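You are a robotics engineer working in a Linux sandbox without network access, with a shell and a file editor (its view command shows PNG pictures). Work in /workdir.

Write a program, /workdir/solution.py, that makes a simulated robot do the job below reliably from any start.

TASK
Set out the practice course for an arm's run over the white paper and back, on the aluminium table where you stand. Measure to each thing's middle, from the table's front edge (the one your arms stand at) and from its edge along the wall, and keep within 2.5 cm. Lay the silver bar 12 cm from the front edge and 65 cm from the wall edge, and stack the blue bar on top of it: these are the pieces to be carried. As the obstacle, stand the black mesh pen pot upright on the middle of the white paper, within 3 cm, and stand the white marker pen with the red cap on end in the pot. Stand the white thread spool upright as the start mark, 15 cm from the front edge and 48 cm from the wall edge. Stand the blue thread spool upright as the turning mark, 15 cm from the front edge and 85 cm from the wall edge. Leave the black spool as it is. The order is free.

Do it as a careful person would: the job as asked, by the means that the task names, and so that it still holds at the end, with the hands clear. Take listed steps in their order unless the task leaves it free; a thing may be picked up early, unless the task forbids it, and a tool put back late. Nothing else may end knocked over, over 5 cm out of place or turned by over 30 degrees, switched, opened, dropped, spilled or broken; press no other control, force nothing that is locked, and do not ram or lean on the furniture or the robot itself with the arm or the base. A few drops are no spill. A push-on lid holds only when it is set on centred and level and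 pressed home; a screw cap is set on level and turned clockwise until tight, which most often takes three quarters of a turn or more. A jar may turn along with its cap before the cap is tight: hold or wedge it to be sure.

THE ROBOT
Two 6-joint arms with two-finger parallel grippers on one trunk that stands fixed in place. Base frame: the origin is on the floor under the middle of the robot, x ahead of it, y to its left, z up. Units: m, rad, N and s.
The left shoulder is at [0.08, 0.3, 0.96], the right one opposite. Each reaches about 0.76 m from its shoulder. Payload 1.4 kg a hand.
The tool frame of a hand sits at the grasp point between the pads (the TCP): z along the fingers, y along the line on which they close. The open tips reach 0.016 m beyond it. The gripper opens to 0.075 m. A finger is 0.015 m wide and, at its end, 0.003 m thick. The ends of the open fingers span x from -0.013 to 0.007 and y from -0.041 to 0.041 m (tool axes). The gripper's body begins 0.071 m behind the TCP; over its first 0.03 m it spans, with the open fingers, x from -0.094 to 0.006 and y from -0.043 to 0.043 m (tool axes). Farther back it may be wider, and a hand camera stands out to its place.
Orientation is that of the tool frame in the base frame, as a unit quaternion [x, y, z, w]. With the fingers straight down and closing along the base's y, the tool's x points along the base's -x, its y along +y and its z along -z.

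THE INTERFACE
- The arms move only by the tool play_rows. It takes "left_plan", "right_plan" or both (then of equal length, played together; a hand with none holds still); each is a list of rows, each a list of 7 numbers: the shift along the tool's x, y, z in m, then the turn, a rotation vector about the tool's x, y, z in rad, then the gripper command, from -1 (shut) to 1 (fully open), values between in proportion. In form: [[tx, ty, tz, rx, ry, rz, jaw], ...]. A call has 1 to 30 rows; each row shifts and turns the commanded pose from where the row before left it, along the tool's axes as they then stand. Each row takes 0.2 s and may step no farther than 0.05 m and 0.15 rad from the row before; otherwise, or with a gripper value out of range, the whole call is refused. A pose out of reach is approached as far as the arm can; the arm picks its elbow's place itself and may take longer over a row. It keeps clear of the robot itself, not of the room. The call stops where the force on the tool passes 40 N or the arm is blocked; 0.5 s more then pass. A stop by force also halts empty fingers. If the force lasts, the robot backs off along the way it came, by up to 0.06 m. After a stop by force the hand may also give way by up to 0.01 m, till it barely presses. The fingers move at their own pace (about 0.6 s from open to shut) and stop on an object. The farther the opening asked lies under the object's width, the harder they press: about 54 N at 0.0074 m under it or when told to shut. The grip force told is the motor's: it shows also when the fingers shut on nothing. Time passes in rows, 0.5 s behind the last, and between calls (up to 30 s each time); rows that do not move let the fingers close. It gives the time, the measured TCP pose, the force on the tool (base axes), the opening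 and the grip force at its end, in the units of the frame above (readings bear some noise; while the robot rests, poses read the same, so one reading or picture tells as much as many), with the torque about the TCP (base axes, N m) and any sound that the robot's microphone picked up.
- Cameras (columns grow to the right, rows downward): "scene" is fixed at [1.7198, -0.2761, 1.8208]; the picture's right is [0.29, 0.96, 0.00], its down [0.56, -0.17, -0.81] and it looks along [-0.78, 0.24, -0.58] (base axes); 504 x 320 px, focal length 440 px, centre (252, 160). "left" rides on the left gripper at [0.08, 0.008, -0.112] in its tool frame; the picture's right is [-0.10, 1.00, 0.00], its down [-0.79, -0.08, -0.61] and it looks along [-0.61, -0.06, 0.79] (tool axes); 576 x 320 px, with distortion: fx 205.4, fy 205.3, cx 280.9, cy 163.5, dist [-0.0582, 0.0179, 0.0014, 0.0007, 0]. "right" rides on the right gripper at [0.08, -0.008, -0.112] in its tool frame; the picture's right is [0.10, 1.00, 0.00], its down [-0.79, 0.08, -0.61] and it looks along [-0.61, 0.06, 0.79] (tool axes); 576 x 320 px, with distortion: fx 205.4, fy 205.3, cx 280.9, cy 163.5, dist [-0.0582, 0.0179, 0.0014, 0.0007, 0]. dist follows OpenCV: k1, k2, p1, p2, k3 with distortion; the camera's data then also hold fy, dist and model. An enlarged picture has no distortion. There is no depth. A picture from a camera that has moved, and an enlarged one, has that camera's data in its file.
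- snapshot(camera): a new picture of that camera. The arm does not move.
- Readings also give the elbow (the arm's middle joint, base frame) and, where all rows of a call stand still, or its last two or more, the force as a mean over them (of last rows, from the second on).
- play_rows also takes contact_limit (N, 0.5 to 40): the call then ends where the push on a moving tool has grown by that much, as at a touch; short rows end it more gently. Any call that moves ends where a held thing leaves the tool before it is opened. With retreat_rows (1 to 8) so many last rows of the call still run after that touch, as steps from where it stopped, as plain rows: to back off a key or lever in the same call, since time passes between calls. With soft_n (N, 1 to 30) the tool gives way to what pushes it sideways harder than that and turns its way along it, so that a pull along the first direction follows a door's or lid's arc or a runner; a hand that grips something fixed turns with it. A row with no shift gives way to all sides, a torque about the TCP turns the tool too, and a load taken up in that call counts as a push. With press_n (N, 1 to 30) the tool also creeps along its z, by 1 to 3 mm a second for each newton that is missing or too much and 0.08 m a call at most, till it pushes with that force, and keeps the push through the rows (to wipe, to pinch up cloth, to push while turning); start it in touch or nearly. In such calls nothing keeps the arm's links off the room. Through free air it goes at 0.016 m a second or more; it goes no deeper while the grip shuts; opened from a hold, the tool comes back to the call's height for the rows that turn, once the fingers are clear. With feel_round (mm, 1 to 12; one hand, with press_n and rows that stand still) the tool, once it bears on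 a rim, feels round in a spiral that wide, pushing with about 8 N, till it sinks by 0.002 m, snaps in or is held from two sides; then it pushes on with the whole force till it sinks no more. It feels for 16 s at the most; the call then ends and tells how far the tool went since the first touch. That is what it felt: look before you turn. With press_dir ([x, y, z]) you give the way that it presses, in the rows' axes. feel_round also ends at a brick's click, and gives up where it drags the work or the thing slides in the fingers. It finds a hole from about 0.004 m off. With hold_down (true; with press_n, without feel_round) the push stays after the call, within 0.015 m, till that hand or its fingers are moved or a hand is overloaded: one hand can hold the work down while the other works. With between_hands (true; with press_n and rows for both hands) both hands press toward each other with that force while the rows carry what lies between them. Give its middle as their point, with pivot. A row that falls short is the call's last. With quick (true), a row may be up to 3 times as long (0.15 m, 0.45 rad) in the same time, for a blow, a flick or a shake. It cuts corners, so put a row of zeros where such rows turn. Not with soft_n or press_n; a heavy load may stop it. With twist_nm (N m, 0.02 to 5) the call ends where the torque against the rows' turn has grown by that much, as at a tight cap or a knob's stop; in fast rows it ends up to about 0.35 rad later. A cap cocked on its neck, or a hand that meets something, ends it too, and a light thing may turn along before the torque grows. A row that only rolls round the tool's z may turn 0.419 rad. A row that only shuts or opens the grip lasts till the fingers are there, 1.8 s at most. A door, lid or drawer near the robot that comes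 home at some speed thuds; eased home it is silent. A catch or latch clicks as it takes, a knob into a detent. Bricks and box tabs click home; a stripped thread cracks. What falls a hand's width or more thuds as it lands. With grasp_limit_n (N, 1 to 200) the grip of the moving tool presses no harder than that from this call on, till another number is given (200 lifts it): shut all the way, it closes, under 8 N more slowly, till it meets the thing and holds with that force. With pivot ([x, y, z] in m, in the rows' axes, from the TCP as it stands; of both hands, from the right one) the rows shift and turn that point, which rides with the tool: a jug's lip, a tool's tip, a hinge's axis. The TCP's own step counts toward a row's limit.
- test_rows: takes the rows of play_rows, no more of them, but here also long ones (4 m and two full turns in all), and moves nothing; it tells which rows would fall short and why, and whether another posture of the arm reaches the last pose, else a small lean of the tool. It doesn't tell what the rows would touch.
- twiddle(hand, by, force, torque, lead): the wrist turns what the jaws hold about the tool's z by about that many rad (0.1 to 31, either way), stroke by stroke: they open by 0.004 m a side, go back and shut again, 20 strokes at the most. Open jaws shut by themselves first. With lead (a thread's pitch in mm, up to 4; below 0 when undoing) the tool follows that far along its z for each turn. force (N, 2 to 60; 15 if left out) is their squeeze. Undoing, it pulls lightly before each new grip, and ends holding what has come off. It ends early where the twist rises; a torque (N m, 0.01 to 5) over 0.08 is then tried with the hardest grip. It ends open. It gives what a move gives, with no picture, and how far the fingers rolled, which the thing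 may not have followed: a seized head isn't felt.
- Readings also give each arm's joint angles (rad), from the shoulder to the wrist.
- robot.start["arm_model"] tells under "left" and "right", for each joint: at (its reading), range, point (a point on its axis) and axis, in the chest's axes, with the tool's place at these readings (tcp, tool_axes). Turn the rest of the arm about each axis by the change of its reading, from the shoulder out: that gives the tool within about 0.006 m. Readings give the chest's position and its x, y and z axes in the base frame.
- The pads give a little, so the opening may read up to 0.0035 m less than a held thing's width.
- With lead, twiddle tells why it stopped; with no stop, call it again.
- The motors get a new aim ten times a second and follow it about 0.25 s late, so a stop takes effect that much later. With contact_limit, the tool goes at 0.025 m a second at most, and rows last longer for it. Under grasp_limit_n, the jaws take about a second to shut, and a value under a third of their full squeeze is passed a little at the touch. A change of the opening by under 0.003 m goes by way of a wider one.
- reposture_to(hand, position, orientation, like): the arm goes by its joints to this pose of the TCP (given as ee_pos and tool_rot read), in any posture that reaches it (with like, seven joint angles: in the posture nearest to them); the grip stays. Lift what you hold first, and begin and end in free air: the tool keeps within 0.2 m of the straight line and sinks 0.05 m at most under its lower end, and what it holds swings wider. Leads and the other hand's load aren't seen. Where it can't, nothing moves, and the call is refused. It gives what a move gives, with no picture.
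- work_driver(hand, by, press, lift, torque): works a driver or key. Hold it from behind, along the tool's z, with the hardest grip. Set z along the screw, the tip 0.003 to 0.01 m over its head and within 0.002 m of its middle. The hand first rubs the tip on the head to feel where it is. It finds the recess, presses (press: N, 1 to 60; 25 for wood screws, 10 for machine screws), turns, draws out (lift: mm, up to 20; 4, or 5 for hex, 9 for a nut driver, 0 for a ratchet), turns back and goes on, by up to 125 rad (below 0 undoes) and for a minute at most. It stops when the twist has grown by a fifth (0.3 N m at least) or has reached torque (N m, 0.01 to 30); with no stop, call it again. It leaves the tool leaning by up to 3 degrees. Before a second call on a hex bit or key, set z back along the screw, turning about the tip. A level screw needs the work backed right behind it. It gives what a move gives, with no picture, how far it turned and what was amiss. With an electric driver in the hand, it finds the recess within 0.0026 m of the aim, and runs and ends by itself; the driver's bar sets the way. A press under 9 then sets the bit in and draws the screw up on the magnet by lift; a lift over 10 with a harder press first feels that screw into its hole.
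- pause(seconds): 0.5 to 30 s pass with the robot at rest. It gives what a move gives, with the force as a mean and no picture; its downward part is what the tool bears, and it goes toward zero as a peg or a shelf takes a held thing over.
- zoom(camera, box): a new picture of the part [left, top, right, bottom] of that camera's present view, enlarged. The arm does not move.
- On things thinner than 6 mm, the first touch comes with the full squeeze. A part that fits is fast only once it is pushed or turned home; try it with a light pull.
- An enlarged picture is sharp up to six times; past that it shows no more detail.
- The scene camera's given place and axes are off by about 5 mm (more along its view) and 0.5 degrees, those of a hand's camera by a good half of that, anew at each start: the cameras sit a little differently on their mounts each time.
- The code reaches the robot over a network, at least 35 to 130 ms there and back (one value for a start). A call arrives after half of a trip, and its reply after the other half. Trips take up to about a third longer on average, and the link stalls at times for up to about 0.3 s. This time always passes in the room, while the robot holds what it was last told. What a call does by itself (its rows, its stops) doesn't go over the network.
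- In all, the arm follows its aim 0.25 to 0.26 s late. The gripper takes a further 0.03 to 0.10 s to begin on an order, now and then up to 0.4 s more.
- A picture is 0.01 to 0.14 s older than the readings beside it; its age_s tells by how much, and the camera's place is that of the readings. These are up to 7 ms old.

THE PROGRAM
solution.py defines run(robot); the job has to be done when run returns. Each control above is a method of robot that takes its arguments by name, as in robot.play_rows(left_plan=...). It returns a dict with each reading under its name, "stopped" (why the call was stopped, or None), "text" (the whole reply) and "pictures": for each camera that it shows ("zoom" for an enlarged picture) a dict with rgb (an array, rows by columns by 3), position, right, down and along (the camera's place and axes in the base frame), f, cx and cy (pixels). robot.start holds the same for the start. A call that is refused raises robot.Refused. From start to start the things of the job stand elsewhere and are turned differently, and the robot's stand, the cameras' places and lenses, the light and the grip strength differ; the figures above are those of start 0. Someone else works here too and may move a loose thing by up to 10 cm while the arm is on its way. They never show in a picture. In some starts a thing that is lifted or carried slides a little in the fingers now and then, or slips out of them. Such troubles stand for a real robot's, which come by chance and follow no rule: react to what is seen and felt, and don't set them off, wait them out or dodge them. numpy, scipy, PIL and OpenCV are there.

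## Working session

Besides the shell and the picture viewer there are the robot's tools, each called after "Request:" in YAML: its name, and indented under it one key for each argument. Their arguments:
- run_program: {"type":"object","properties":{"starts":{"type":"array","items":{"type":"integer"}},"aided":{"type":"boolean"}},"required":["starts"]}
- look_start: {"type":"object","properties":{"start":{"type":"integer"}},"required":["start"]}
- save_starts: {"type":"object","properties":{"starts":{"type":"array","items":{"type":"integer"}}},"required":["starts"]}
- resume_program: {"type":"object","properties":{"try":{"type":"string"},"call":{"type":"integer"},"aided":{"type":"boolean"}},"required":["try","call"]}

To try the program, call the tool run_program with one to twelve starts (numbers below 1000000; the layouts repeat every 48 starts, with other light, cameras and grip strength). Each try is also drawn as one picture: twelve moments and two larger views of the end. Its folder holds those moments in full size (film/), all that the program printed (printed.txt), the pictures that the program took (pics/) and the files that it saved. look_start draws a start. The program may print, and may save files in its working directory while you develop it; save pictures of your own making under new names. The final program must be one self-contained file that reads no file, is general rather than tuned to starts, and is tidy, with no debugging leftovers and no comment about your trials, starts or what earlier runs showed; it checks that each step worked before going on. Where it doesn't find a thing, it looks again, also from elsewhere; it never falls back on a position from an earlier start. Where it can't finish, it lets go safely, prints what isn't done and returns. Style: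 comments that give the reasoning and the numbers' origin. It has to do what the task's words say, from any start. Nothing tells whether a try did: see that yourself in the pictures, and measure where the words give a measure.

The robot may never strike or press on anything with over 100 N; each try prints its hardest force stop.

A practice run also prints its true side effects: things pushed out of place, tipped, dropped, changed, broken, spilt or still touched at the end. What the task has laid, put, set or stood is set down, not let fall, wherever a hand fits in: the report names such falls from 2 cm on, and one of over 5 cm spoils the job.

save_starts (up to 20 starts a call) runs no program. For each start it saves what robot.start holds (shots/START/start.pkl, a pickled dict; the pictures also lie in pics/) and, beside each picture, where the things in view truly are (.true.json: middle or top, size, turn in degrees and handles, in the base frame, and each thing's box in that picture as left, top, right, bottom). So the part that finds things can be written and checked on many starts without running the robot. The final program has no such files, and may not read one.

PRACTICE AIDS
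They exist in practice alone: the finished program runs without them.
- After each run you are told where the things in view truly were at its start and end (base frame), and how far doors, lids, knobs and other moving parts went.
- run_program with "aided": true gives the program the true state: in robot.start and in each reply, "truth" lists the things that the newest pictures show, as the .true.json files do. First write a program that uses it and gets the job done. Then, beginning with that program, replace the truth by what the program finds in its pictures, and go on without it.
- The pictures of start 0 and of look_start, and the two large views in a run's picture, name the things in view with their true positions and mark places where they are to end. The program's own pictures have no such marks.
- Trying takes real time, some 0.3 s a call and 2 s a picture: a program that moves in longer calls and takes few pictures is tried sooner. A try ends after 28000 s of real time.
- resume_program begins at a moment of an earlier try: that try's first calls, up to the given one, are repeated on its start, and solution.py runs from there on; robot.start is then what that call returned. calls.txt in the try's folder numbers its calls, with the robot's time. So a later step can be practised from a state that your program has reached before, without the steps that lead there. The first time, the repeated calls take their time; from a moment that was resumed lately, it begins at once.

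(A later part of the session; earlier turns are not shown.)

Request:
run_program:
  starts: [32,33,34,35,36,37,38,39,40,41,42,43]
  aided: false

```text
start 32: the program ran to its end; ended at 457 s after 401 calls; force stops 0; side effects: none; picture: runs/033_start32/film.png
truly, at the start (base frame, m): raw aluminium bar middle [0.678, 0.096, 0.863], turned -88.0 degrees; aluminium table top top [0.822, 0.146, 0.85], turned -90.0 degrees; finished anodised bar middle [0.6, 0.386, 0.862], turned -11.0 degrees; pen pot middle [0.663, -0.222, 0.899], turned 7.0 degrees; sheet of paper middle [0.668, 0.102, 0.85]; marker pen middle [0.478, 0.125, 0.859], turned 63.0 degrees; part-used thread spool middle [0.46, -0.035, 0.895], turned 107.0 degrees; part-used thread spool middle [0.486, -0.163, 0.895], turned -29.0 degrees; computer plug middle [0.38, -0.55, 0.838], turned -90.0 degrees; thread spool middle [0.597, 0.495, 0.895], turned -90.0 degrees; power lead middle [0.586, -0.551, 0.836]; keyboard lead middle [0.624, -0.603, 0.82]
truly, at the end (base frame, m): raw aluminium bar middle [0.431, 0.09, 0.862], turned -90.0 degrees; aluminium table top top [0.822, 0.146, 0.85], turned -90.0 degrees; finished anodised bar middle [0.43, 0.088, 0.887], turned -90.0 degrees; pen pot middle [0.681, 0.103, 0.899], turned 1.0 degrees; sheet of paper middle [0.666, 0.095, 0.85]; marker pen middle [0.694, 0.098, 0.92], turned -17.0 degrees; part-used thread spool middle [0.457, 0.263, 0.895], turned 142.0 degrees; part-used thread spool middle [0.455, -0.106, 0.895], turned -20.0 degrees; computer plug middle [0.38, -0.55, 0.838], turned -90.0 degrees
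truly, parts that move: main switch turns from 0 (shut) to 90 (open) degrees: 90 at the start, 90 to 90 on the way, 90 at the end; feeder ram slides from 0 (shut) to 124 (open) mm: 0 at the start, 0 to 0 on the way, 0 at the end
The course is set out.

start 33: the program ran to its end; ended at 454 s after 388 calls; force stops 0; side effects: none; picture: runs/033_start33/film.png
truly, at the start (base frame, m): raw aluminium bar middle [0.666, 0.105, 0.863], turned -87.0 degrees; aluminium table top top [0.822, 0.146, 0.85], turned -90.0 degrees; finished anodised bar middle [0.648, 0.328, 0.862], turned -92.0 degrees; pen pot middle [0.647, -0.193, 0.899], turned 96.0 degrees; sheet of paper middle [0.668, 0.102, 0.85]; marker pen middle [0.4, 0.092, 0.859], turned 67.0 degrees; part-used thread spool middle [0.392, -0.045, 0.895], turned -48.0 degrees; part-used thread spool middle [0.461, -0.235, 0.895], turned 68.0 degrees; computer plug middle [0.38, -0.55, 0.838], turned -90.0 degrees; thread spool middle [0.597, 0.495, 0.895], turned -90.0 degrees; power lead middle [0.586, -0.551, 0.836]; keyboard lead middle [0.624, -0.603, 0.82]
truly, at the end (base frame, m): raw aluminium bar middle [0.429, 0.092, 0.862], turned -91.0 degrees; aluminium table top top [0.822, 0.146, 0.85], turned -90.0 degrees; finished anodised bar middle [0.433, 0.089, 0.887], turned -90.0 degrees; pen pot middle [0.669, 0.105, 0.899], turned 147.0 degrees; sheet of paper middle [0.656, 0.11, 0.85]; marker pen middle [0.681, 0.099, 0.919], turned -17.0 degrees; part-used thread spool middle [0.456, 0.263, 0.895], turned -7.0 degrees; part-used thread spool middle [0.46, -0.102, 0.895], turned 85.0 degrees; computer plug middle [0.38, -0.55, 0.838], turned -90.0 degrees
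truly, parts that move: main switch turns from 0 (shut) to 90 (open) degrees: 90 at the start, 90 to 90 on the way, 90 at the end; feeder ram slides from 0 (shut) to 124 (open) mm: 0 at the start, 0 to 0 on the way, 0 at the end
The course is set out.

start 34: the program ran to its end; ended at 468 s after 407 calls; force stops 0; side effects: none; picture: runs/033_start34/film.png
truly, at the start (base frame, m): raw aluminium bar middle [0.677, 0.003, 0.863], turned -87.0 degrees; aluminium table top top [0.822, 0.046, 0.85], turned -90.0 degrees; finished anodised bar middle [0.613, 0.301, 0.862], turned -88.0 degrees; pen pot middle [0.531, -0.236, 0.899], turned 5.0 degrees; sheet of paper middle [0.668, 0.002, 0.85]; marker pen middle [0.461, 0.199, 0.859], turned 104.0 degrees; part-used thread spool middle [0.437, -0.214, 0.895], turned 21.0 degrees; part-used thread spool middle [0.499, -0.388, 0.895], turned 96.0 degrees; thread spool middle [0.597, 0.395, 0.895], turned -90.0 degrees
truly, at the end (base frame, m): raw aluminium bar middle [0.428, -0.005, 0.862], turned -91.0 degrees; aluminium table top top [0.822, 0.046, 0.85], turned -90.0 degrees; finished anodised bar middle [0.432, -0.007, 0.887], turned -92.0 degrees; pen pot middle [0.674, -0.003, 0.899], turned 27.0 degrees; sheet of paper middle [0.673, -0.014, 0.85]; marker pen middle [0.685, -0.011, 0.919], turned -27.0 degrees; part-used thread spool middle [0.458, 0.171, 0.895], turned 44.0 degrees; part-used thread spool middle [0.458, -0.203, 0.895], turned 120.0 degrees; computer plug middle [0.38, -0.65, 0.838], turned -90.0 degrees
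truly, parts that move: main switch turns from 0 (shut) to 90 (open) degrees: 90 at the start, 90 to 90 on the way, 90 at the end; feeder ram slides from 0 (shut) to 124 (open) mm: 0 at the start, 0 to 0 on the way, 0 at the end
The course is set out.

start 35: the program ran to its end; ended at 663 s after 513 calls; force stops 0; side effects: none; picture: runs/033_start35/film.png
truly, at the start (base frame, m): raw aluminium bar middle [0.726, 0.11, 0.863], turned -87.0 degrees; aluminium table top top [0.871, 0.146, 0.85], turned -90.0 degrees; finished anodised bar middle [0.607, 0.392, 0.862], turned -169.0 degrees; pen pot middle [0.641, -0.163, 0.899], turned 175.0 degrees; sheet of paper middle [0.718, 0.102, 0.85]; marker pen middle [0.534, 0.23, 0.859], turned -132.0 degrees; part-used thread spool middle [0.49, -0.075, 0.895], turned -89.0 degrees; part-used thread spool middle [0.526, -0.182, 0.895], turned 37.0 degrees; computer plug middle [0.43, -0.55, 0.838], turned -90.0 degrees; thread spool middle [0.647, 0.495, 0.895], turned -90.0 degrees; main switch middle [0.27, 0.58, 0.748], turned to 90.0 degrees (shut 0.0, open 90.0); power lead middle [0.636, -0.551, 0.836]; keyboard lead middle [0.674, -0.603, 0.82]
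truly, at the end (base frame, m): raw aluminium bar middle [0.483, 0.095, 0.862], turned -89.0 degrees; aluminium table top top [0.871, 0.146, 0.85], turned -90.0 degrees; finished anodised bar middle [0.486, 0.093, 0.887], turned 91.0 degrees; pen pot middle [0.718, 0.116, 0.899], turned -163.0 degrees; sheet of paper middle [0.716, 0.132, 0.85]; marker pen middle [0.73, 0.11, 0.92], turned -26.0 degrees; part-used thread spool middle [0.504, 0.267, 0.895], turned -51.0 degrees; part-used thread spool middle [0.507, -0.101, 0.895], turned 45.0 degrees; main switch middle [0.27, 0.58, 0.748], turned to 90.0 degrees (shut 0.0, open 90.0); computer plug middle [0.43, -0.55, 0.838], turned -90.0 degrees
truly, parts that move: main switch turns from 0 (shut) to 90 (open) degrees: 90 at the start, 90 to 90 on the way, 90 at the end; feeder ram slides from 0 (shut) to 124 (open) mm: 0 at the start, 0 to 0 on the way, 0 at the end
Looking again: the fingers closed to 0.000 m on the marker
Looking again: the left arm was stopped: stopped in row 15 (left hand): the held thing left the tool; the commanded pose is now the measured one
The course is set out.

start 36: the program ran to its end; ended at 494 s after 497 calls; force stops 0; side effects: none; picture: runs/033_start36/film.png
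truly, at the start (base frame, m): raw aluminium bar middle [0.673, 0.04, 0.863], turned -87.0 degrees; aluminium table top top [0.822, 0.096, 0.85], turned -90.0 degrees; finished anodised bar middle [0.602, 0.307, 0.862], turned 96.0 degrees; pen pot middle [0.694, -0.237, 0.899], turned 79.0 degrees; sheet of paper middle [0.668, 0.052, 0.85]; marker pen middle [0.397, 0.234, 0.859], turned -165.0 degrees; part-used thread spool middle [0.449, -0.194, 0.895], turned -70.0 degrees; part-used thread spool middle [0.529, -0.226, 0.895], turned 76.0 degrees; thread spool middle [0.597, 0.445, 0.895], turned -90.0 degrees; computer plug middle [0.38, -0.6, 0.838], turned -90.0 degrees; power lead middle [0.586, -0.601, 0.836]; keyboard lead middle [0.624, -0.653, 0.82]
truly, at the end (base frame, m): raw aluminium bar middle [0.43, 0.045, 0.862], turned -90.0 degrees; aluminium table top top [0.822, 0.096, 0.85], turned -90.0 degrees; finished anodised bar middle [0.431, 0.043, 0.887], turned 89.0 degrees; pen pot middle [0.675, 0.052, 0.899], turned 72.0 degrees; sheet of paper middle [0.672, 0.036, 0.85]; marker pen middle [0.68, 0.05, 0.915], turned -19.0 degrees; part-used thread spool middle [0.455, 0.215, 0.895], turned -30.0 degrees; part-used thread spool middle [0.459, -0.151, 0.895], turned 88.0 degrees; computer plug middle [0.38, -0.6, 0.838], turned -90.0 degrees
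truly, parts that move: main switch turns from 0 (shut) to 90 (open) degrees: 90 at the start, 90 to 90 on the way, 90 at the end; feeder ram slides from 0 (shut) to 124 (open) mm: 0 at the start, 0 to 0 on the way, 0 at the end
The course is set out.

start 37: the program ran to its end; ended at 693 s after 479 calls; force stops 0; side effects: pen pot tipped; pen pot was dropped, not set down; pen pot was let fall 5 cm into its place; picture: runs/033_start37/film.png
truly, at the start (base frame, m): raw aluminium bar middle [0.726, 0.11, 0.863], turned -87.0 degrees; aluminium table top top [0.871, 0.146, 0.85], turned -90.0 degrees; finished anodised bar middle [0.7, 0.397, 0.862], turned 32.0 degrees; pen pot middle [0.642, -0.247, 0.899], turned -95.0 degrees; sheet of paper middle [0.718, 0.102, 0.85]; marker pen middle [0.552, 0.175, 0.859], turned -129.0 degrees; part-used thread spool middle [0.472, -0.027, 0.895], turned 90.0 degrees; part-used thread spool middle [0.514, -0.235, 0.895], turned -11.0 degrees; computer plug middle [0.43, -0.55, 0.838], turned -90.0 degrees; thread spool middle [0.647, 0.495, 0.895], turned -90.0 degrees; power lead middle [0.636, -0.551, 0.836]; keyboard lead middle [0.674, -0.603, 0.82]
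truly, at the end (base frame, m): raw aluminium bar middle [0.486, 0.086, 0.862], turned -90.0 degrees; aluminium table top top [0.871, 0.146, 0.85], turned -90.0 degrees; finished anodised bar middle [0.7, 0.397, 0.862], turned 32.0 degrees; pen pot middle [0.731, -0.405, 0.89], turned 31.0 degrees; sheet of paper middle [0.716, 0.1, 0.85]; marker pen middle [0.455, 0.375, 0.859], turned 45.0 degrees; part-used thread spool middle [0.51, 0.261, 0.895], turned 124.0 degrees; part-used thread spool middle [0.51, -0.107, 0.895], turned 14.0 degrees; computer plug middle [0.43, -0.55, 0.838], turned -90.0 degrees
truly, parts that move: main switch turns from 0 (shut) to 90 (open) degrees: 90 at the start, 90 to 90 on the way, 90 at the end
Looking again: the right arm was stopped: stopped in row 8 (right hand): the held thing left the tool; the commanded pose is now the measured one
Looking again: no longer where it was: pot
Not in place: blue bar, pot, marker

start 38: the program ran to its end; ended at 506 s after 459 calls; force stops 0; side effects: none; picture: runs/033_start38/film.png
truly, at the start (base frame, m): raw aluminium bar middle [0.676, 0.16, 0.863], turned -87.0 degrees; aluminium table top top [0.822, 0.196, 0.85], turned -90.0 degrees; finished anodised bar middle [0.58, 0.405, 0.862], turned 172.0 degrees; pen pot middle [0.603, -0.179, 0.899], turned -85.0 degrees; sheet of paper middle [0.668, 0.152, 0.85]; marker pen middle [0.478, 0.235, 0.859], turned 49.0 degrees; part-used thread spool middle [0.414, 0.001, 0.895], turned -134.0 degrees; part-used thread spool middle [0.43, -0.124, 0.895], turned -20.0 degrees; computer plug middle [0.38, -0.5, 0.838], turned -90.0 degrees; power lead middle [0.586, -0.501, 0.836]; thread spool middle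 [0.597, 0.545, 0.895], turned -90.0 degrees; keyboard lead middle [0.624, -0.553, 0.82]
truly, at the end (base frame, m): aluminium table top top [0.822, 0.196, 0.85], turned -90.0 degrees; finished anodised bar middle [0.437, 0.135, 0.887], turned 90.0 degrees; pen pot middle [0.67, 0.153, 0.899], turned -72.0 degrees; sheet of paper middle [0.674, 0.165, 0.85]; marker pen middle [0.683, 0.149, 0.919], turned -8.0 degrees; part-used thread spool middle [0.454, 0.315, 0.895], turned -92.0 degrees; part-used thread spool middle [0.458, -0.052, 0.895], turned -13.0 degrees; computer plug middle [0.38, -0.5, 0.838], turned -90.0 degrees
truly, parts that move: main switch turns from 0 (shut) to 90 (open) degrees: 90 at the start, 90 to 90 on the way, 90 at the end; feeder ram slides from 0 (shut) to 124 (open) mm: 0 at the start, 0 to 0 on the way, 0 at the end
The course is set out.

start 39: the program ran to its end; ended at 488 s after 485 calls; force stops 0; side effects: none; picture: runs/033_start39/film.png
truly, at the start (base frame, m): raw aluminium bar middle [0.726, 0.11, 0.863], turned -87.0 degrees; aluminium table top top [0.871, 0.146, 0.85], turned -90.0 degrees; finished anodised bar middle [0.663, 0.319, 0.862], turned -11.0 degrees; pen pot middle [0.659, -0.18, 0.899], turned 8.0 degrees; sheet of paper middle [0.718, 0.102, 0.85]; marker pen middle [0.533, 0.165, 0.859], turned 37.0 degrees; part-used thread spool middle [0.495, -0.066, 0.895], turned 93.0 degrees; part-used thread spool middle [0.542, -0.293, 0.895], turned -88.0 degrees; computer plug middle [0.43, -0.55, 0.838], turned -90.0 degrees; thread spool middle [0.647, 0.495, 0.895], turned -90.0 degrees; power lead middle [0.636, -0.551, 0.836]; keyboard lead middle [0.674,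 -0.603, 0.82]
truly, at the end (base frame, m): raw aluminium bar middle [0.484, 0.098, 0.862], turned -88.0 degrees; aluminium table top top [0.871, 0.146, 0.85], turned -90.0 degrees; finished anodised bar middle [0.485, 0.097, 0.887], turned -88.0 degrees; pen pot middle [0.714, 0.109, 0.899], turned 48.0 degrees; sheet of paper middle [0.707, 0.11, 0.85]; marker pen middle [0.719, 0.107, 0.915], turned -13.0 degrees; part-used thread spool middle [0.508, 0.267, 0.895], turned 129.0 degrees; part-used thread spool middle [0.509, -0.101, 0.895], turned -65.0 degrees; computer plug middle [0.43, -0.55, 0.838], turned -90.0 degrees
truly, parts that move: main switch turns from 0 (shut) to 90 (open) degrees: 90 at the start, 90 to 90 on the way, 90 at the end; feeder ram slides from 0 (shut) to 124 (open) mm: 0 at the start, 0 to 0 on the way, 0 at the end
The course is set out.

start 40: the program ran to its end; ended at 522 s after 504 calls; force stops 0; side effects: none; picture: runs/033_start40/film.png
truly, at the start (base frame, m): raw aluminium bar middle [0.664, 0.106, 0.863], turned -88.0 degrees; aluminium table top top [0.822, 0.146, 0.85], turned -90.0 degrees; finished anodised bar middle [0.619, 0.375, 0.862], turned 38.0 degrees; pen pot middle [0.591, -0.094, 0.899], turned -180.0 degrees; sheet of paper middle [0.668, 0.102, 0.85]; marker pen middle [0.399, 0.135, 0.859], turned -59.0 degrees; part-used thread spool middle [0.428, -0.014, 0.895], turned -132.0 degrees; part-used thread spool middle [0.483, -0.17, 0.895], turned 2.0 degrees; computer plug middle [0.38, -0.55, 0.838], turned -90.0 degrees; thread spool middle [0.597, 0.495, 0.895], turned -90.0 degrees; power lead middle [0.586, -0.551, 0.836]; keyboard lead middle [0.624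, -0.603, 0.82]
truly, at the end (base frame, m): raw aluminium bar middle [0.43, 0.089, 0.862], turned -90.0 degrees; aluminium table top top [0.822, 0.146, 0.85], turned -90.0 degrees; finished anodised bar middle [0.433, 0.086, 0.887], turned 89.0 degrees; pen pot middle [0.669, 0.092, 0.899], turned -159.0 degrees; sheet of paper middle [0.667, 0.092, 0.85]; marker pen middle [0.681, 0.085, 0.919], turned -19.0 degrees; part-used thread spool middle [0.456, 0.261, 0.895], turned -97.0 degrees; part-used thread spool middle [0.46, -0.106, 0.895], turned 11.0 degrees; computer plug middle [0.38, -0.55, 0.838], turned -90.0 degrees
truly, parts that move: main switch turns from 0 (shut) to 90 (open) degrees: 90 at the start, 90 to 90 on the way, 90 at the end; feeder ram slides from 0 (shut) to 124 (open) mm: 0 at the start, 0 to 0 on the way, 0 at the end
Looking again: the left arm was stopped: stopped in row 12 (left hand): the held thing left the tool; the commanded pose is now the measured one
The course is set out.

start 41: the program ran to its end; ended at 432 s after 425 calls; force stops 0; side effects: none; picture: runs/033_start41/film.png
truly, at the start (base frame, m): raw aluminium bar middle [0.665, 0.099, 0.863], turned -87.0 degrees; aluminium table top top [0.822, 0.146, 0.85], turned -90.0 degrees; finished anodised bar middle [0.56, 0.285, 0.862], turned 77.0 degrees; pen pot middle [0.706, -0.225, 0.899], turned 5.0 degrees; sheet of paper middle [0.668, 0.102, 0.85]; marker pen middle [0.4, 0.28, 0.859], turned 122.0 degrees; part-used thread spool middle [0.445, -0.023, 0.895], turned -21.0 degrees; part-used thread spool middle [0.486, -0.203, 0.895], turned -135.0 degrees; computer plug middle [0.38, -0.55, 0.838], turned -90.0 degrees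; thread spool middle [0.597, 0.495, 0.895], turned -90.0 degrees; power lead middle [0.586, -0.551, 0.836]; keyboard lead middle [0.624, -0.603, 0.82]
truly, at the end (base frame, m): raw aluminium bar middle [0.43, 0.093, 0.862], turned -90.0 degrees; aluminium table top top [0.822, 0.146, 0.85], turned -90.0 degrees; finished anodised bar middle [0.431, 0.09, 0.887], turned 90.0 degrees; pen pot middle [0.678, 0.101, 0.899], turned 3.0 degrees; sheet of paper middle [0.671, 0.094, 0.85]; marker pen middle [0.69, 0.092, 0.92], turned -21.0 degrees; part-used thread spool middle [0.456, 0.264, 0.895], turned 13.0 degrees; part-used thread spool middle [0.457, -0.105, 0.895], turned -122.0 degrees; computer plug middle [0.38, -0.55, 0.838], turned -90.0 degrees
truly, parts that move: main switch turns from 0 (shut) to 90 (open) degrees: 90 at the start, 90 to 90 on the way, 90 at the end; feeder ram slides from 0 (shut) to 124 (open) mm: 0 at the start, 0 to 0 on the way, 0 at the end
The course is set out.

start 42: the program ran to its end; ended at 497 s after 433 calls; force stops 0; side effects: none; picture: runs/033_start42/film.png
truly, at the start (base frame, m): raw aluminium bar middle [0.675, 0.14, 0.863], turned -88.0 degrees; aluminium table top top [0.822, 0.196, 0.85], turned -90.0 degrees; finished anodised bar middle [0.642, 0.367, 0.862], turned -146.0 degrees; pen pot middle [0.513, -0.022, 0.899], turned 92.0 degrees; sheet of paper middle [0.668, 0.152, 0.85]; marker pen middle [0.448, 0.331, 0.859], turned 49.0 degrees; part-used thread spool middle [0.413, -0.06, 0.895], turned 128.0 degrees; part-used thread spool middle [0.436, -0.277, 0.895], turned 30.0 degrees; computer plug middle [0.38, -0.5, 0.838], turned -90.0 degrees; thread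 spool middle [0.597, 0.545, 0.895], turned -90.0 degrees; power lead middle [0.586, -0.501, 0.836]; keyboard lead middle [0.624, -0.553, 0.82]
truly, at the end (base frame, m): raw aluminium bar middle [0.43, 0.145, 0.862], turned -90.0 degrees; aluminium table top top [0.822, 0.196, 0.85], turned -90.0 degrees; finished anodised bar middle [0.432, 0.146, 0.887], turned -90.0 degrees; pen pot middle [0.666, 0.143, 0.899], turned 122.0 degrees; sheet of paper middle [0.669, 0.143, 0.85]; marker pen middle [0.67, 0.139, 0.915], turned -26.0 degrees; part-used thread spool middle [0.463, 0.316, 0.895], turned 146.0 degrees; part-used thread spool middle [0.459, -0.054, 0.895], turned 58.0 degrees; computer plug middle [0.38, -0.5, 0.838], turned -90.0 degrees
truly, parts that move: main switch turns from 0 (shut) to 90 (open) degrees: 90 at the start, 90 to 90 on the way, 90 at the end; feeder ram slides from 0 (shut) to 124 (open) mm: 0 at the start, 0 to 0 on the way, 0 at the end
The course is set out.

start 43: the simulator could not run this start; take another
```

View /workdir/runs/033_start37/film.png

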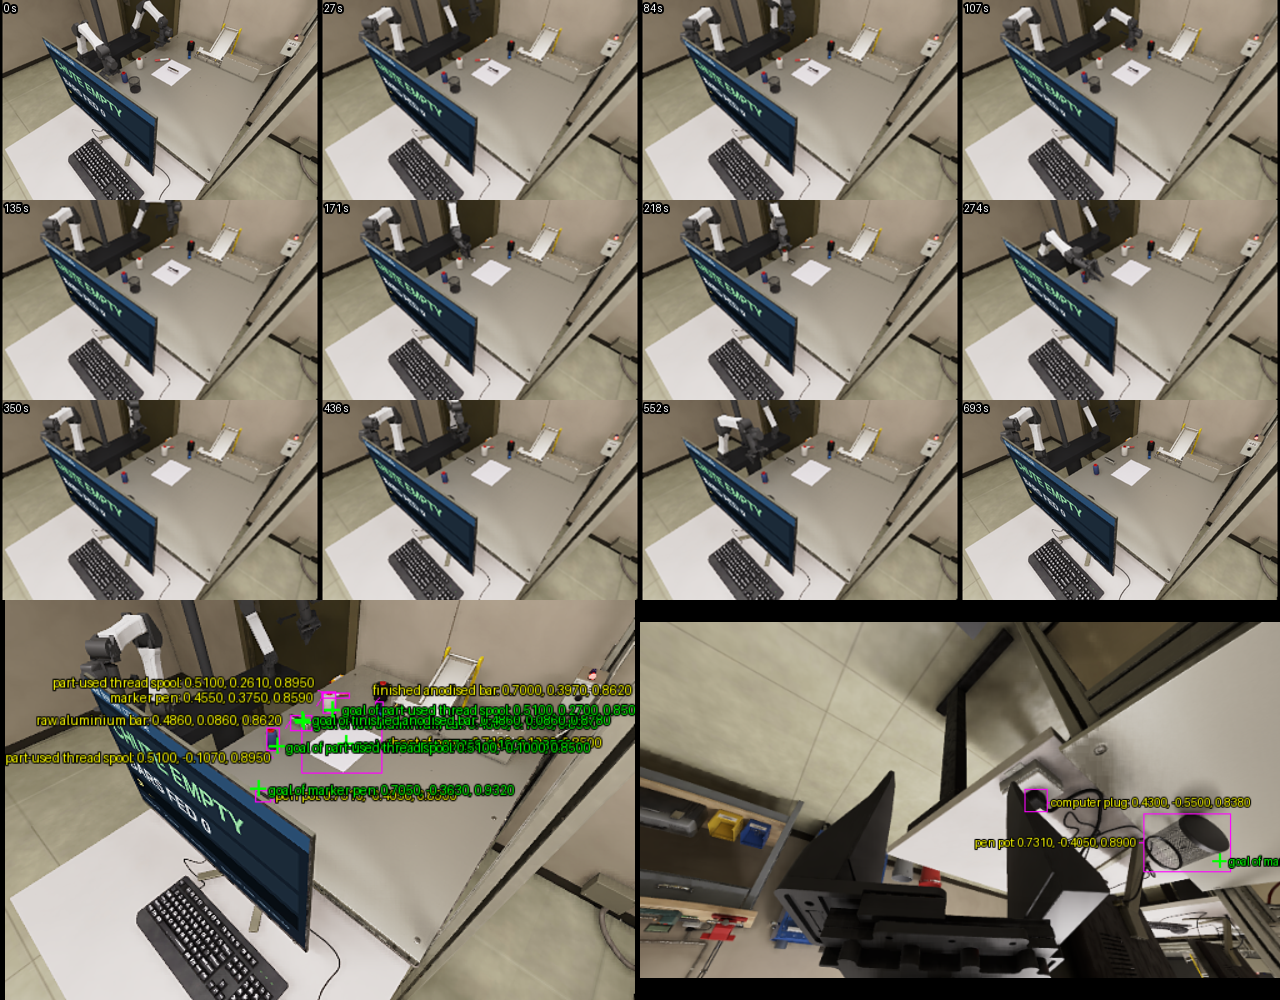

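```bash
cd /workdir; ls runs/033_start37 runs/033_start37/film | head -40; ls runs/033_start37/pics | wc -l; head -5 runs/033_start37/calls.txt | cut -c1-300; grep -n -i "stop" runs/033_start37/calls.txt | cut -c1-300
```

```text
runs/033_start37:
calls.txt
film
film.png
pics
printed.txt
solution.py

runs/033_start37/film:
00_0s.png
01_27s.png
02_84s.png
03_107s.png
04_135s.png
05_171s.png
06_218s.png
07_274s.png
08_350s.png
09_436s.png
10_552s.png
11_693s.png
544
1 1.5 s play_rows
2 4.9 s play_rows
3 7.7 s play_rows
4 7.8 s snapshot
5 10.9 s play_rows
```

```bash
cd /workdir; ls dev; cat dev/mc.py; cat dev/spy.py
```

```text
a1.py
a2.py
a3.py
a4.py
cals.pkl
cmd.py
data.py
exp1.py
exp2.py
exp3.py
exp4.py
exp_pot.py
exp_pot2.py
exp_pot3.py
exp_pot4.py
exp_pot5.py
exp_pot6.py
exp_pot7.py
exp_pot8.py
kin.py
kin0.py
mc.py
o.png
rec.py
rl.py
spy.py
story.py
sub.py
t1.py
t10.py
t11.py
t12.py
t13.py
t14.py
t15.py
t16.py
t17.py
t18.py
t19.py
t2.py
t20.py
t21.py
t22.py
t23.py
t24.py
t25.py
t26.py
t27.py
t28.py
t29.py
t3.py
t30.py
t31.py
t32.py
t33.py
t34.py
t35.py
t36.py
t37.py
t38.py
t39.py
t4.py
t40.py
t41.py
t42.py
t43.py
t44.py
t45.py
t46.py
t47.py
t48.py
t5.py
t6.py
t7.py
t8.py
t9.py
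truecam.py
vis0.py
"""planner Monte Carlo: mc.py first last [disturb]"""
import os; os.environ['OMP_NUM_THREADS']='1'
exec(open('/workdir/dev/rl.py').read())
import time
MODEL=pickle.load(open('/workdir/shots/0/start.pkl','rb'))['arm_model']
if not os.path.exists('/workdir/dev/cals.pkl'):
    pickle.dump([views(os.path.basename(r))[-1][2]['arms'] for r in sorted(glob.glob('/workdir/runs/01[23]_*'))],open('/workdir/dev/cals.pkl','wb'))
CALS=pickle.load(open('/workdir/dev/cals.pkl','rb'))
STANDS=[(.312,.744)]*6+[(.312,.694)]*2+[(.312,.644)]*2+[(.312,.794)]*2+[(.362,.744)]*4+[(.362,.794)]*2+[(.362,.694)]*2
R={'blue spool':(.12,.21,.9,1.1),'blue bar':(.23,.345,.34,.46),'marker':(.04,.19,.41,.67),'white spool':(.08,.145,.75,.875),'pot':(.245,.415,.84,.99),'silver bar':(.35,.37,.63,.66)}
def layout(seed):
    g=np.random.default_rng(seed); st=STANDS[g.integers(len(STANDS))]
    if os.environ.get('FAR'): st=(.362,.644)
    table=Table(np.array([*st,.85]),0.)
    T={'paper':resting('paper',table.point(.358,.642),0.,0.),'black spool':resting('black spool',table.point(.289,.249),0.,0.)}
    for n,(a,b,c,d) in R.items():
        while True:
            t=resting(n,table.point(g.uniform(a,b),g.uniform(c,d)),2*DEG if n=='silver bar' else g.uniform(-np.pi,np.pi),SHAPES[n].rests[0])
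            if room(table,[o for k,o in T.items() if k!='paper'],surface(t))>.02 and table.measure(surface(t))[:,0].min()>0: break
        T[n]=t
    arms=[Arm(s,MODEL[s]) for s in('left','right')]; cal=CALS[g.integers(len(CALS))]
    for a in arms: a.offsets,a.shift,a.mount=cal[a.side]
    return Planner(arms,table,T),g
def show(P,t): m=P.table.measure(t.centre); return f"({m[0]:.2f},{m[1]:.2f}"+(f",{np.degrees(wrap(t.yaw)):.0f})" if t.lying else ')')
def sim(seed,disturb=False,stop=None):
    P,g=layout(seed); T=P.things; out=[]; when=g.integers(6) if disturb else -1; tries=Counter(); worst=0
    for k in range(30):
        if k==stop: return P
        t0=time.time(); m=P.next_move([n for n in ORDER if tries[n]<TRIES]); worst=max(worst,time.time()-t0)
        if m is None: break
        tries[P.made_way_for or m.thing.name]+=1
        if k==when:
            for _ in range(100):
                t=m.thing.shifted(*g.uniform(.05,.09)*heading(g.uniform(0,6.283))[:2])
                if room(P.table,P.others(t.name),surface(t))>.01 and P.table.measure(surface(t))[:,0].min()>0.0: break
            T[t.name]=t; out.append('!'+t.name+show(P,t)); continue
        t=m.outcome
        if t.name=='marker' and not t.lying: t=replace(t,lean=.3)
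        T[t.name]=t
        out.append(f"{m.arm.side[0].upper()}:{t.name.split()[0][:2]}{t.name.split()[-1][0]}{'' if P.done(t.name) else '*'+show(P,t)} t{np.degrees(m.grasp[4]):.0f}"+(f" sk{np.degrees(wrap(m.grasp[3]-m.thing.yaw,np.pi)):.0f}" if m.thing.lying and abs(wrap(m.grasp[3]-m.thing.yaw,np.pi))>.01 else ''))
    return P,[n for n in ORDER if not P.done(n)],out,worst
if __name__=='__main__':
    dist=os.environ.get('D')
    seeds=range(int(sys.argv[1]),int(sys.argv[2])) if not os.environ.get('L') else map(int,sys.argv[1:])
    for seed in seeds:
        P,left,out,worst=sim(seed,dist)
        print(seed,'FAIL' if left else 'ok',len(out),f'{worst:.0f}s',P.table.corner[:2],' '.join(n+show(P,P.things[n]) for n in left),'::',' | '.join(out),flush=True)


# ======== development only: logs every call
import pickle as _pk, time as _tm, traceback as _tb
np.set_printoptions(precision=3,suppress=True,linewidth=200)
_run=run; _W={}; _LOG=[]
def _wrap(cls,name,after=None,before=None):
    f=getattr(cls,name)
    def g(self,*a,**k):
        if before: before(self,*a,**k)
        t0=_tm.process_time(); o=f(self,*a,**k)
        if after: after(self,o,_tm.process_time()-t0,*a,**k)
        return o
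    setattr(cls,name,g)
def _fmt(w,t): return f"{t.name[:7]}({w.table.measure(t.centre)[0]:.3f},{w.table.measure(t.centre)[1]:.3f}"+(f",{np.degrees(wrap(t.yaw)):.0f}" if t.lean else '')+(f",lean{np.degrees(t.lean):.0f}" if t.lean not in t.shape.rests[:1] else '')+(',top' if 'bar' in t.name and on_top(t) else '')+')'
_N=[0]
def _call(w,o,dt,tool,**k):
    _N[0]+=1; _W['w']=w
    _LOG.append((_N[0],tool,k,{a:b for a,b in o.items() if a!='pictures'},{c:{a:b for a,b in p.items() if a!='rgb'} for c,p in o.get('pictures',{}).items()}))
def _go(w,o,dt,arm,goal,pace,**k):
    e=w.pose(arm)-goal; R=turn(2,goal[3])
    print(f"  #{_N[0]} {arm.side[0]} go {goal[:3]} y{np.degrees(goal[3]):.0f} t{np.degrees(goal[4]):.0f} r{np.degrees(goal[5]):.0f} err(ahead,side,up){(1000*e[:3]@R).round(1)} {np.degrees(e[3:]).round(1)} F{np.array(w.readings[arm.side+'_ft_force']).round(1)} w{1000*w.width(arm):.1f} g{w.readings[arm.side+'_grasp_force']:.0f}",(o or '')[:70],'CL' if k else '')
def _fing(w,o,dt,arm,*op): print(f"  #{_N[0]} {arm.side[0]} fingers {op[-1]:.3f} -> w{1000*w.width(arm):.1f} grip {w.readings[arm.side+'_grasp_force']} z{w.pose(arm)[2]:.4f} F{np.array(w.readings[arm.side+'_ft_force']).round(1)}")
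def _map(w,o,dt,*a,**k): print(f"#{_N[0]} MAP {dt:.0f}s",' '.join(_fmt(w,t) for t in w.things.values()),'MISSING' if len(w.things)<8 else '')
def _mv(p,m,dt,*a):
    w=_W['w']
    if m: print(f"#{_N[0]} MOVE {dt:.0f}s {m.arm.side} {_fmt(w,m.thing)} -> {_fmt(w,m.target)} tilt {np.degrees(m.grasp[4]):.0f}/{np.degrees(m.place[4]):.0f} way {len(m.way)} h{100*(m.way[:,2].max()-m.grasp[2]):.0f}")
def _aim(w,o,dt,m): print(f"  #{_N[0]} aim corr {(1000*(o-m.grasp)[:3]).round(1)} {np.degrees((o-m.grasp)[3]):.1f}")
_K=[0]
def _view(w,v,dt,*a):
    _K[0]+=1; n=f"v{_N[0]:03d}_{a[0].side if a else 'scene'}"
    cv2.imwrite(n+'.jpg',v.rgb[...,::-1].clip(0,255).astype(np.uint8),[1,96])
    _LOG.append((_N[0],'view',n,dict(place=v.place,axes=v.axes,given=v.given,focal=v.focal,middle=v.middle,distortion=v.distortion,blind=np.packbits(v.blind),things={k:(t.name,t.centre,t.yaw,t.lean) for k,t in w.things.items()},table=w.table and (w.table.corner,w.table.yaw),arms={r.side:(r.offsets,r.shift,r.mount) for r in w.arms}),None))
_wrap(Worker,'call',_call); _wrap(Worker,'go',_go); _wrap(Worker,'set_fingers',_fing); _wrap(Worker,'survey',_map); _wrap(Worker,'get_bearings',_map)
_wrap(Planner,'next_move',_mv); _wrap(Worker,'aim',_aim); _wrap(Worker,'scene_view',_view); _wrap(Worker,'hand_view',_view)
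_TN={'silver bar':'raw aluminium bar','blue bar':'finished anodised bar','pot':'pen pot','marker':'marker pen','white spool':'part-used thread spool','blue spool':'part-used thread spool'}
def _peek(w,m,tag):
    if 'truth' not in w.readings: return
    v=w.hand_view(m.arm); tr=w.readings.get('truth'); 
    tr=tr if isinstance(tr,list) else sum([x if isinstance(x,list) else [x] for x in tr.values()],[])
    c=[t for t in tr if isinstance(t,dict) and t.get('name')==_TN[m.thing.name]]
    p=w.pose(m.arm); A=turn(2,p[3])
    if not c: print(f"  #{_N[0]} PEEK {tag} none",str(tr)[:0]); return
    t=min(c,key=lambda t:np.linalg.norm(np.array(t['centre'])-p[:3]))
    exp=tool_axes(p)@((m.thing.centre-m.grasp[:3])@tool_axes(m.grasp))
    print(f"  #{_N[0]} PEEK {tag} off(ahead,side,up) {(1000*(np.array(t['centre'])-p[:3]-exp)@A).round(1)}",{k:v for k,v in t.items() if k not in('name','centre','box','size')})
_wrap(Worker,'take_hold',lambda w,o,dt,m,g:_peek(w,m,'gripped'))
_wrap(Worker,'lower',lambda w,o,dt,a,*p:print(f"  #{_N[0]} LOWERED {1000*o:.1f}"),before=lambda w,a,*p:_peek(w,_W['m'],'above'))
_wrap(Worker,'let_go',before=lambda w,a,op:_peek(w,_W['m'],'lowered'))
_wrap(Worker,'carry_out',before=lambda w,m:_W.update(m=m))
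def run(robot):
    import builtins,functools
    f=open('dbg.txt','w'); real=builtins.print
    def pr(*a,**k):
        real(*a,file=f,flush=True)
        if not str(a[0]).lstrip().startswith('#'): real(*a)
    globals()['print']=pr
    try: _run(robot)
    except Exception: pr(_tb.format_exc())
    finally: _pk.dump(_LOG,open('log.pkl','wb'))
```

```bash
cd /workdir; ls runs/033_start37/pics | head -80; cat runs/033_start37/calls.txt | awk '{printf "%s:%s:%s ", $1,$2,substr($4,1,4)}' | fold -w 200
```

```text
000_left.json
000_left.png
000_right.json
000_right.png
000_scene.json
000_scene.png
005_left.json
005_left.png
007_left.json
007_left.png
010_left.json
010_left.png
012_left.json
012_left.png
015_left.json
015_left.png
017_left.json
017_left.png
021_right.json
021_right.png
024_right.json
024_right.png
026_right.json
026_right.png
029_right.json
029_right.png
031_right.json
031_right.png
034_zoom.json
034_zoom.png
035_zoom.json
035_zoom.png
036_zoom.json
036_zoom.png
037_zoom.json
037_zoom.png
038_zoom.json
038_zoom.png
039_zoom.json
039_zoom.png
040_zoom.json
040_zoom.png
041_zoom.json
041_zoom.png
042_zoom.json
042_zoom.png
047_left.json
047_left.png
048_zoom.json
048_zoom.png
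049_zoom.json
049_zoom.png
050_zoom.json
050_zoom.png
051_zoom.json
051_zoom.png
052_zoom.json
052_zoom.png
053_zoom.json
053_zoom.png
054_zoom.json
054_zoom.png
055_zoom.json
055_zoom.png
056_zoom.json
056_zoom.png
069_zoom.json
069_zoom.png
070_zoom.json
070_zoom.png
071_zoom.json
071_zoom.png
072_zoom.json
072_zoom.png
073_zoom.json
073_zoom.png
074_zoom.json
074_zoom.png
075_zoom.json
075_zoom.png
1:1.5:play 2:4.9:play 3:7.7:play 4:7.8:snap 5:10.9:play 6:11.0:snap 7:13.8:play 8:13.9:snap 9:16.5:play 10:16.6:snap 11:19.4:play 12:19.4:snap 13:22.6:play 14:22.7:snap 15:27.1:play 16:30.7:play 17:30
.8:snap 18:33.6:play 19:33.7:snap 20:36.4:play 21:36.5:snap 22:39.2:play 23:39.3:snap 24:42.5:play 25:42.6:snap 26:47.0:play 27:47.1:zoom 28:47.2:zoom 29:47.2:zoom 30:47.3:zoom 31:47.4:zoom 32:47.5:zo
om 33:47.6:zoom 34:47.6:zoom 35:47.7:zoom 36:83.7:play 37:85.7:play 38:87.7:play 39:87.8:snap 40:87.9:zoom 41:88.0:zoom 42:88.1:zoom 43:88.1:zoom 44:88.2:zoom 45:88.3:zoom 46:88.4:zoom 47:88.5:zoom 48
:88.6:zoom 49:90.2:play 50:92.2:play 51:93.6:play 52:94.8:play 53:98.7:play 54:102.7:play 55:106.5:play 56:110.3:play 57:111.3:play 58:111.3:zoom 59:111.4:zoom 60:111.5:zoom 61:111.6:zoom 62:111.7:zoo
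m 63:111.8:zoom 64:111.8:zoom 65:111.9:zoom 66:112.0:zoom 67:113.6:play 68:115.0:play 69:116.4:play 70:117.8:play 71:119.2:play 72:120.4:play 73:125.0:play 74:126.2:play 75:127.7:play 76:129.5:play 77
:130.9:play 78:132.1:play 79:133.7:play 80:134.9:play 81:137.7:play 82:138.8:play 83:138.9:zoom 84:139.0:zoom 85:139.1:zoom 86:139.1:zoom 87:139.2:zoom 88:139.3:zoom 89:139.4:zoom 90:139.5:zoom 91:139
.6:zoom 92:144.8:play 93:146.2:play 94:147.8:play 95:147.9:snap 96:148.1:zoom 97:148.2:zoom 98:148.3:zoom 99:148.3:zoom 100:148.4:zoom 101:148.5:zoom 102:148.6:zoom 103:148.6:zoom 104:148.7:zoom 105:1
50.6:play 106:151.8:play 107:153.9:play 108:154.9:play 109:156.2:play 110:157.1:play 111:159.1:play 112:160.3:play 113:162.3:play 114:163.9:play 115:167.9:play 116:169.1:play 117:169.1:zoom 118:169.2:
zoom 119:169.3:zoom 120:169.4:zoom 121:169.5:zoom 122:169.5:zoom 123:169.6:zoom 124:169.7:zoom 125:169.8:zoom 126:171.4:play 127:172.8:play 128:174.1:play 129:175.5:play 130:176.9:play 131:178.1:play 
132:182.5:play 133:183.7:play 134:185.1:play 135:186.3:play 136:188.0:play 137:189.6:play 138:190.8:play 139:195.2:play 140:195.3:zoom 141:195.4:zoom 142:195.5:zoom 143:195.6:zoom 144:195.6:zoom 145:1
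95.7:zoom 146:195.8:zoom 147:196.0:zoom 148:196.1:zoom 149:203.2:play 150:204.8:play 151:204.9:snap 152:205.0:zoom 153:205.1:zoom 154:205.2:zoom 155:205.3:zoom 156:205.4:zoom 157:205.5:zoom 158:205.6:
zoom 159:205.6:zoom 160:205.7:zoom 161:207.6:play 162:209.8:play 163:210.8:play 164:211.8:play 165:213.4:play 166:214.6:play 167:216.2:play 168:218.0:play 169:220.0:play 170:222.8:play 171:224.0:play 
172:224.0:zoom 173:224.1:zoom 174:224.2:zoom 175:224.3:zoom 176:224.4:zoom 177:224.4:zoom 178:224.5:zoom 179:224.6:zoom 180:224.7:zoom 181:226.3:play 182:227.7:play 183:229.0:play 184:230.4:play 185:2
31.4:play 186:235.8:play 187:236.8:play 188:238.2:play 189:239.4:play 190:240.9:play 191:242.4:play 192:246.0:play 193:246.1:zoom 194:246.1:zoom 195:246.2:zoom 196:246.3:zoom 197:246.4:zoom 198:246.5:
zoom 199:246.6:zoom 200:246.6:zoom 201:246.7:zoom 202:254.2:play 203:255.2:play 204:255.3:snap 205:255.4:zoom 206:255.5:zoom 207:255.6:zoom 208:255.6:zoom 209:255.7:zoom 210:255.8:zoom 211:256.1:zoom 
212:256.2:zoom 213:256.2:zoom 214:258.1:play 215:259.3:play 216:261.5:play 217:262.7:play 218:263.9:play 219:265.7:play 220:268.2:play 221:272.6:play 222:273.8:play 223:275.1:play 224:276.5:play 225:2
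78.1:play 226:283.1:play 227:284.5:play 228:284.6:zoom 229:284.7:zoom 230:284.8:zoom 231:284.9:zoom 232:285.0:zoom 233:285.0:zoom 234:285.1:zoom 235:285.2:zoom 236:285.3:zoom 237:289.2:play 238:289.3:
snap 239:292.1:play 240:292.2:snap 241:294.8:play 242:295.0:snap 243:297.8:play 244:297.8:snap 245:301.1:play 246:301.1:snap 247:305.6:play 248:309.1:play 249:309.3:snap 250:312.1:play 251:312.1:snap 
252:314.7:play 253:314.8:snap 254:317.6:play 255:317.7:snap 256:321.0:play 257:321.1:snap 258:325.5:play 259:325.6:zoom 260:325.6:zoom 261:325.7:zoom 262:325.8:zoom 263:325.9:zoom 264:326.0:zoom 265:3
26.1:zoom 266:326.2:zoom 267:326.2:zoom 268:349.6:play 269:349.6:snap 270:352.0:play 271:352.1:snap 272:354.3:play 273:354.4:snap 274:358.0:play 275:358.1:snap 276:362.7:play 277:366.5:play 278:366.5:
snap 279:368.9:play 280:369.0:snap 281:371.2:play 282:371.3:snap 283:374.7:play 284:374.8:snap 285:379.4:play 286:379.4:zoom 287:379.5:zoom 288:379.6:zoom 289:379.7:zoom 290:379.8:zoom 291:379.9:zoom 
292:380.0:zoom 293:380.1:zoom 294:380.1:zoom 295:411.4:play 296:414.8:play 297:416.2:play 298:416.3:snap 299:416.4:zoom 300:416.5:zoom 301:416.5:zoom 302:416.6:zoom 303:416.7:zoom 304:416.8:zoom 305:4
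16.9:zoom 306:417.0:zoom 307:417.1:zoom 308:418.7:play 309:420.1:play 310:423.7:play 311:427.3:play 312:427.4:snap 313:430.2:play 314:430.3:snap 315:432.9:play 316:433.0:snap 317:435.8:play 318:435.8:
snap 319:439.1:play 320:439.1:snap 321:443.6:play 322:447.1:play 323:447.2:snap 324:450.0:play 325:450.1:snap 326:452.7:play 327:452.8:snap 328:455.6:play 329:455.7:snap 330:458.9:play 331:458.9:snap 
332:463.4:play 333:463.5:zoom 334:463.6:zoom 335:463.6:zoom 336:463.7:zoom 337:463.8:zoom 338:463.9:zoom 339:464.0:zoom 340:464.1:zoom 341:464.1:zoom 342:487.8:play 343:487.9:snap 344:490.4:play 345:4
90.4:snap 346:492.6:play 347:492.7:snap 348:496.1:play 349:496.2:snap 350:500.8:play 351:504.6:play 352:504.7:snap 353:507.1:play 354:507.2:snap 355:509.4:play 356:509.4:snap 357:512.8:play 358:512.9:
snap 359:517.5:play 360:517.6:zoom 361:517.7:zoom 362:517.8:zoom 363:517.9:zoom 364:518.0:zoom 365:518.0:zoom 366:518.1:zoom 367:518.2:zoom 368:518.3:zoom 369:552.0:play 370:553.4:play 371:553.5:snap 
372:553.6:zoom 373:553.7:zoom 374:553.8:zoom 375:553.8:zoom 376:553.9:zoom 377:554.0:zoom 378:554.1:zoom 379:554.1:zoom 380:554.2:zoom 381:556.1:play 382:558.1:play 383:559.1:play 384:560.1:play 385:5
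61.5:play 386:562.7:play 387:564.0:play 388:566.5:play 389:567.9:play 390:568.0:zoom 391:568.1:zoom 392:568.2:zoom 393:568.3:zoom 394:568.4:zoom 395:568.4:zoom 396:568.5:zoom 397:568.6:zoom 398:568.7:
zoom 399:570.3:play 400:571.7:play 401:573.1:play 402:574.5:play 403:575.5:play 404:580.7:play 405:581.7:play 406:583.1:play 407:584.7:play 408:586.1:play 409:587.3:play 410:588.7:play 411:589.9:play 
412:593.9:play 413:594.0:zoom 414:594.0:zoom 415:594.1:zoom 416:594.2:zoom 417:594.3:zoom 418:594.4:zoom 419:594.4:zoom 420:594.5:zoom 421:594.6:zoom 422:598.6:play 423:598.6:snap 424:601.5:play 425:6
01.5:snap 426:604.1:play 427:604.2:snap 428:607.0:play 429:607.1:snap 430:610.3:play 431:610.4:snap 432:614.8:play 433:618.4:play 434:618.5:snap 435:621.3:play 436:621.4:snap 437:624.0:play 438:624.1:
snap 439:626.9:play 440:626.9:snap 441:630.1:play 442:630.2:snap 443:634.7:play 444:634.8:zoom 445:634.9:zoom 446:634.9:zoom 447:635.0:zoom 448:635.1:zoom 449:635.2:zoom 450:635.3:zoom 451:635.4:zoom 
452:635.5:zoom 453:662.1:play 454:662.1:snap 455:664.5:play 456:664.6:snap 457:666.8:play 458:666.9:snap 459:670.3:play 460:670.4:snap 461:675.0:play 462:678.8:play 463:678.9:snap 464:681.3:play 465:6
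81.4:snap 466:683.6:play 467:683.7:snap 468:687.1:play 469:687.1:snap 470:691.8:play 471:691.9:zoom 472:692.0:zoom 473:692.1:zoom 474:692.3:zoom 475:692.4:zoom 476:692.5:zoom 477:692.6:zoom 478:692.6:
zoom 479:692.7:zoom 
```

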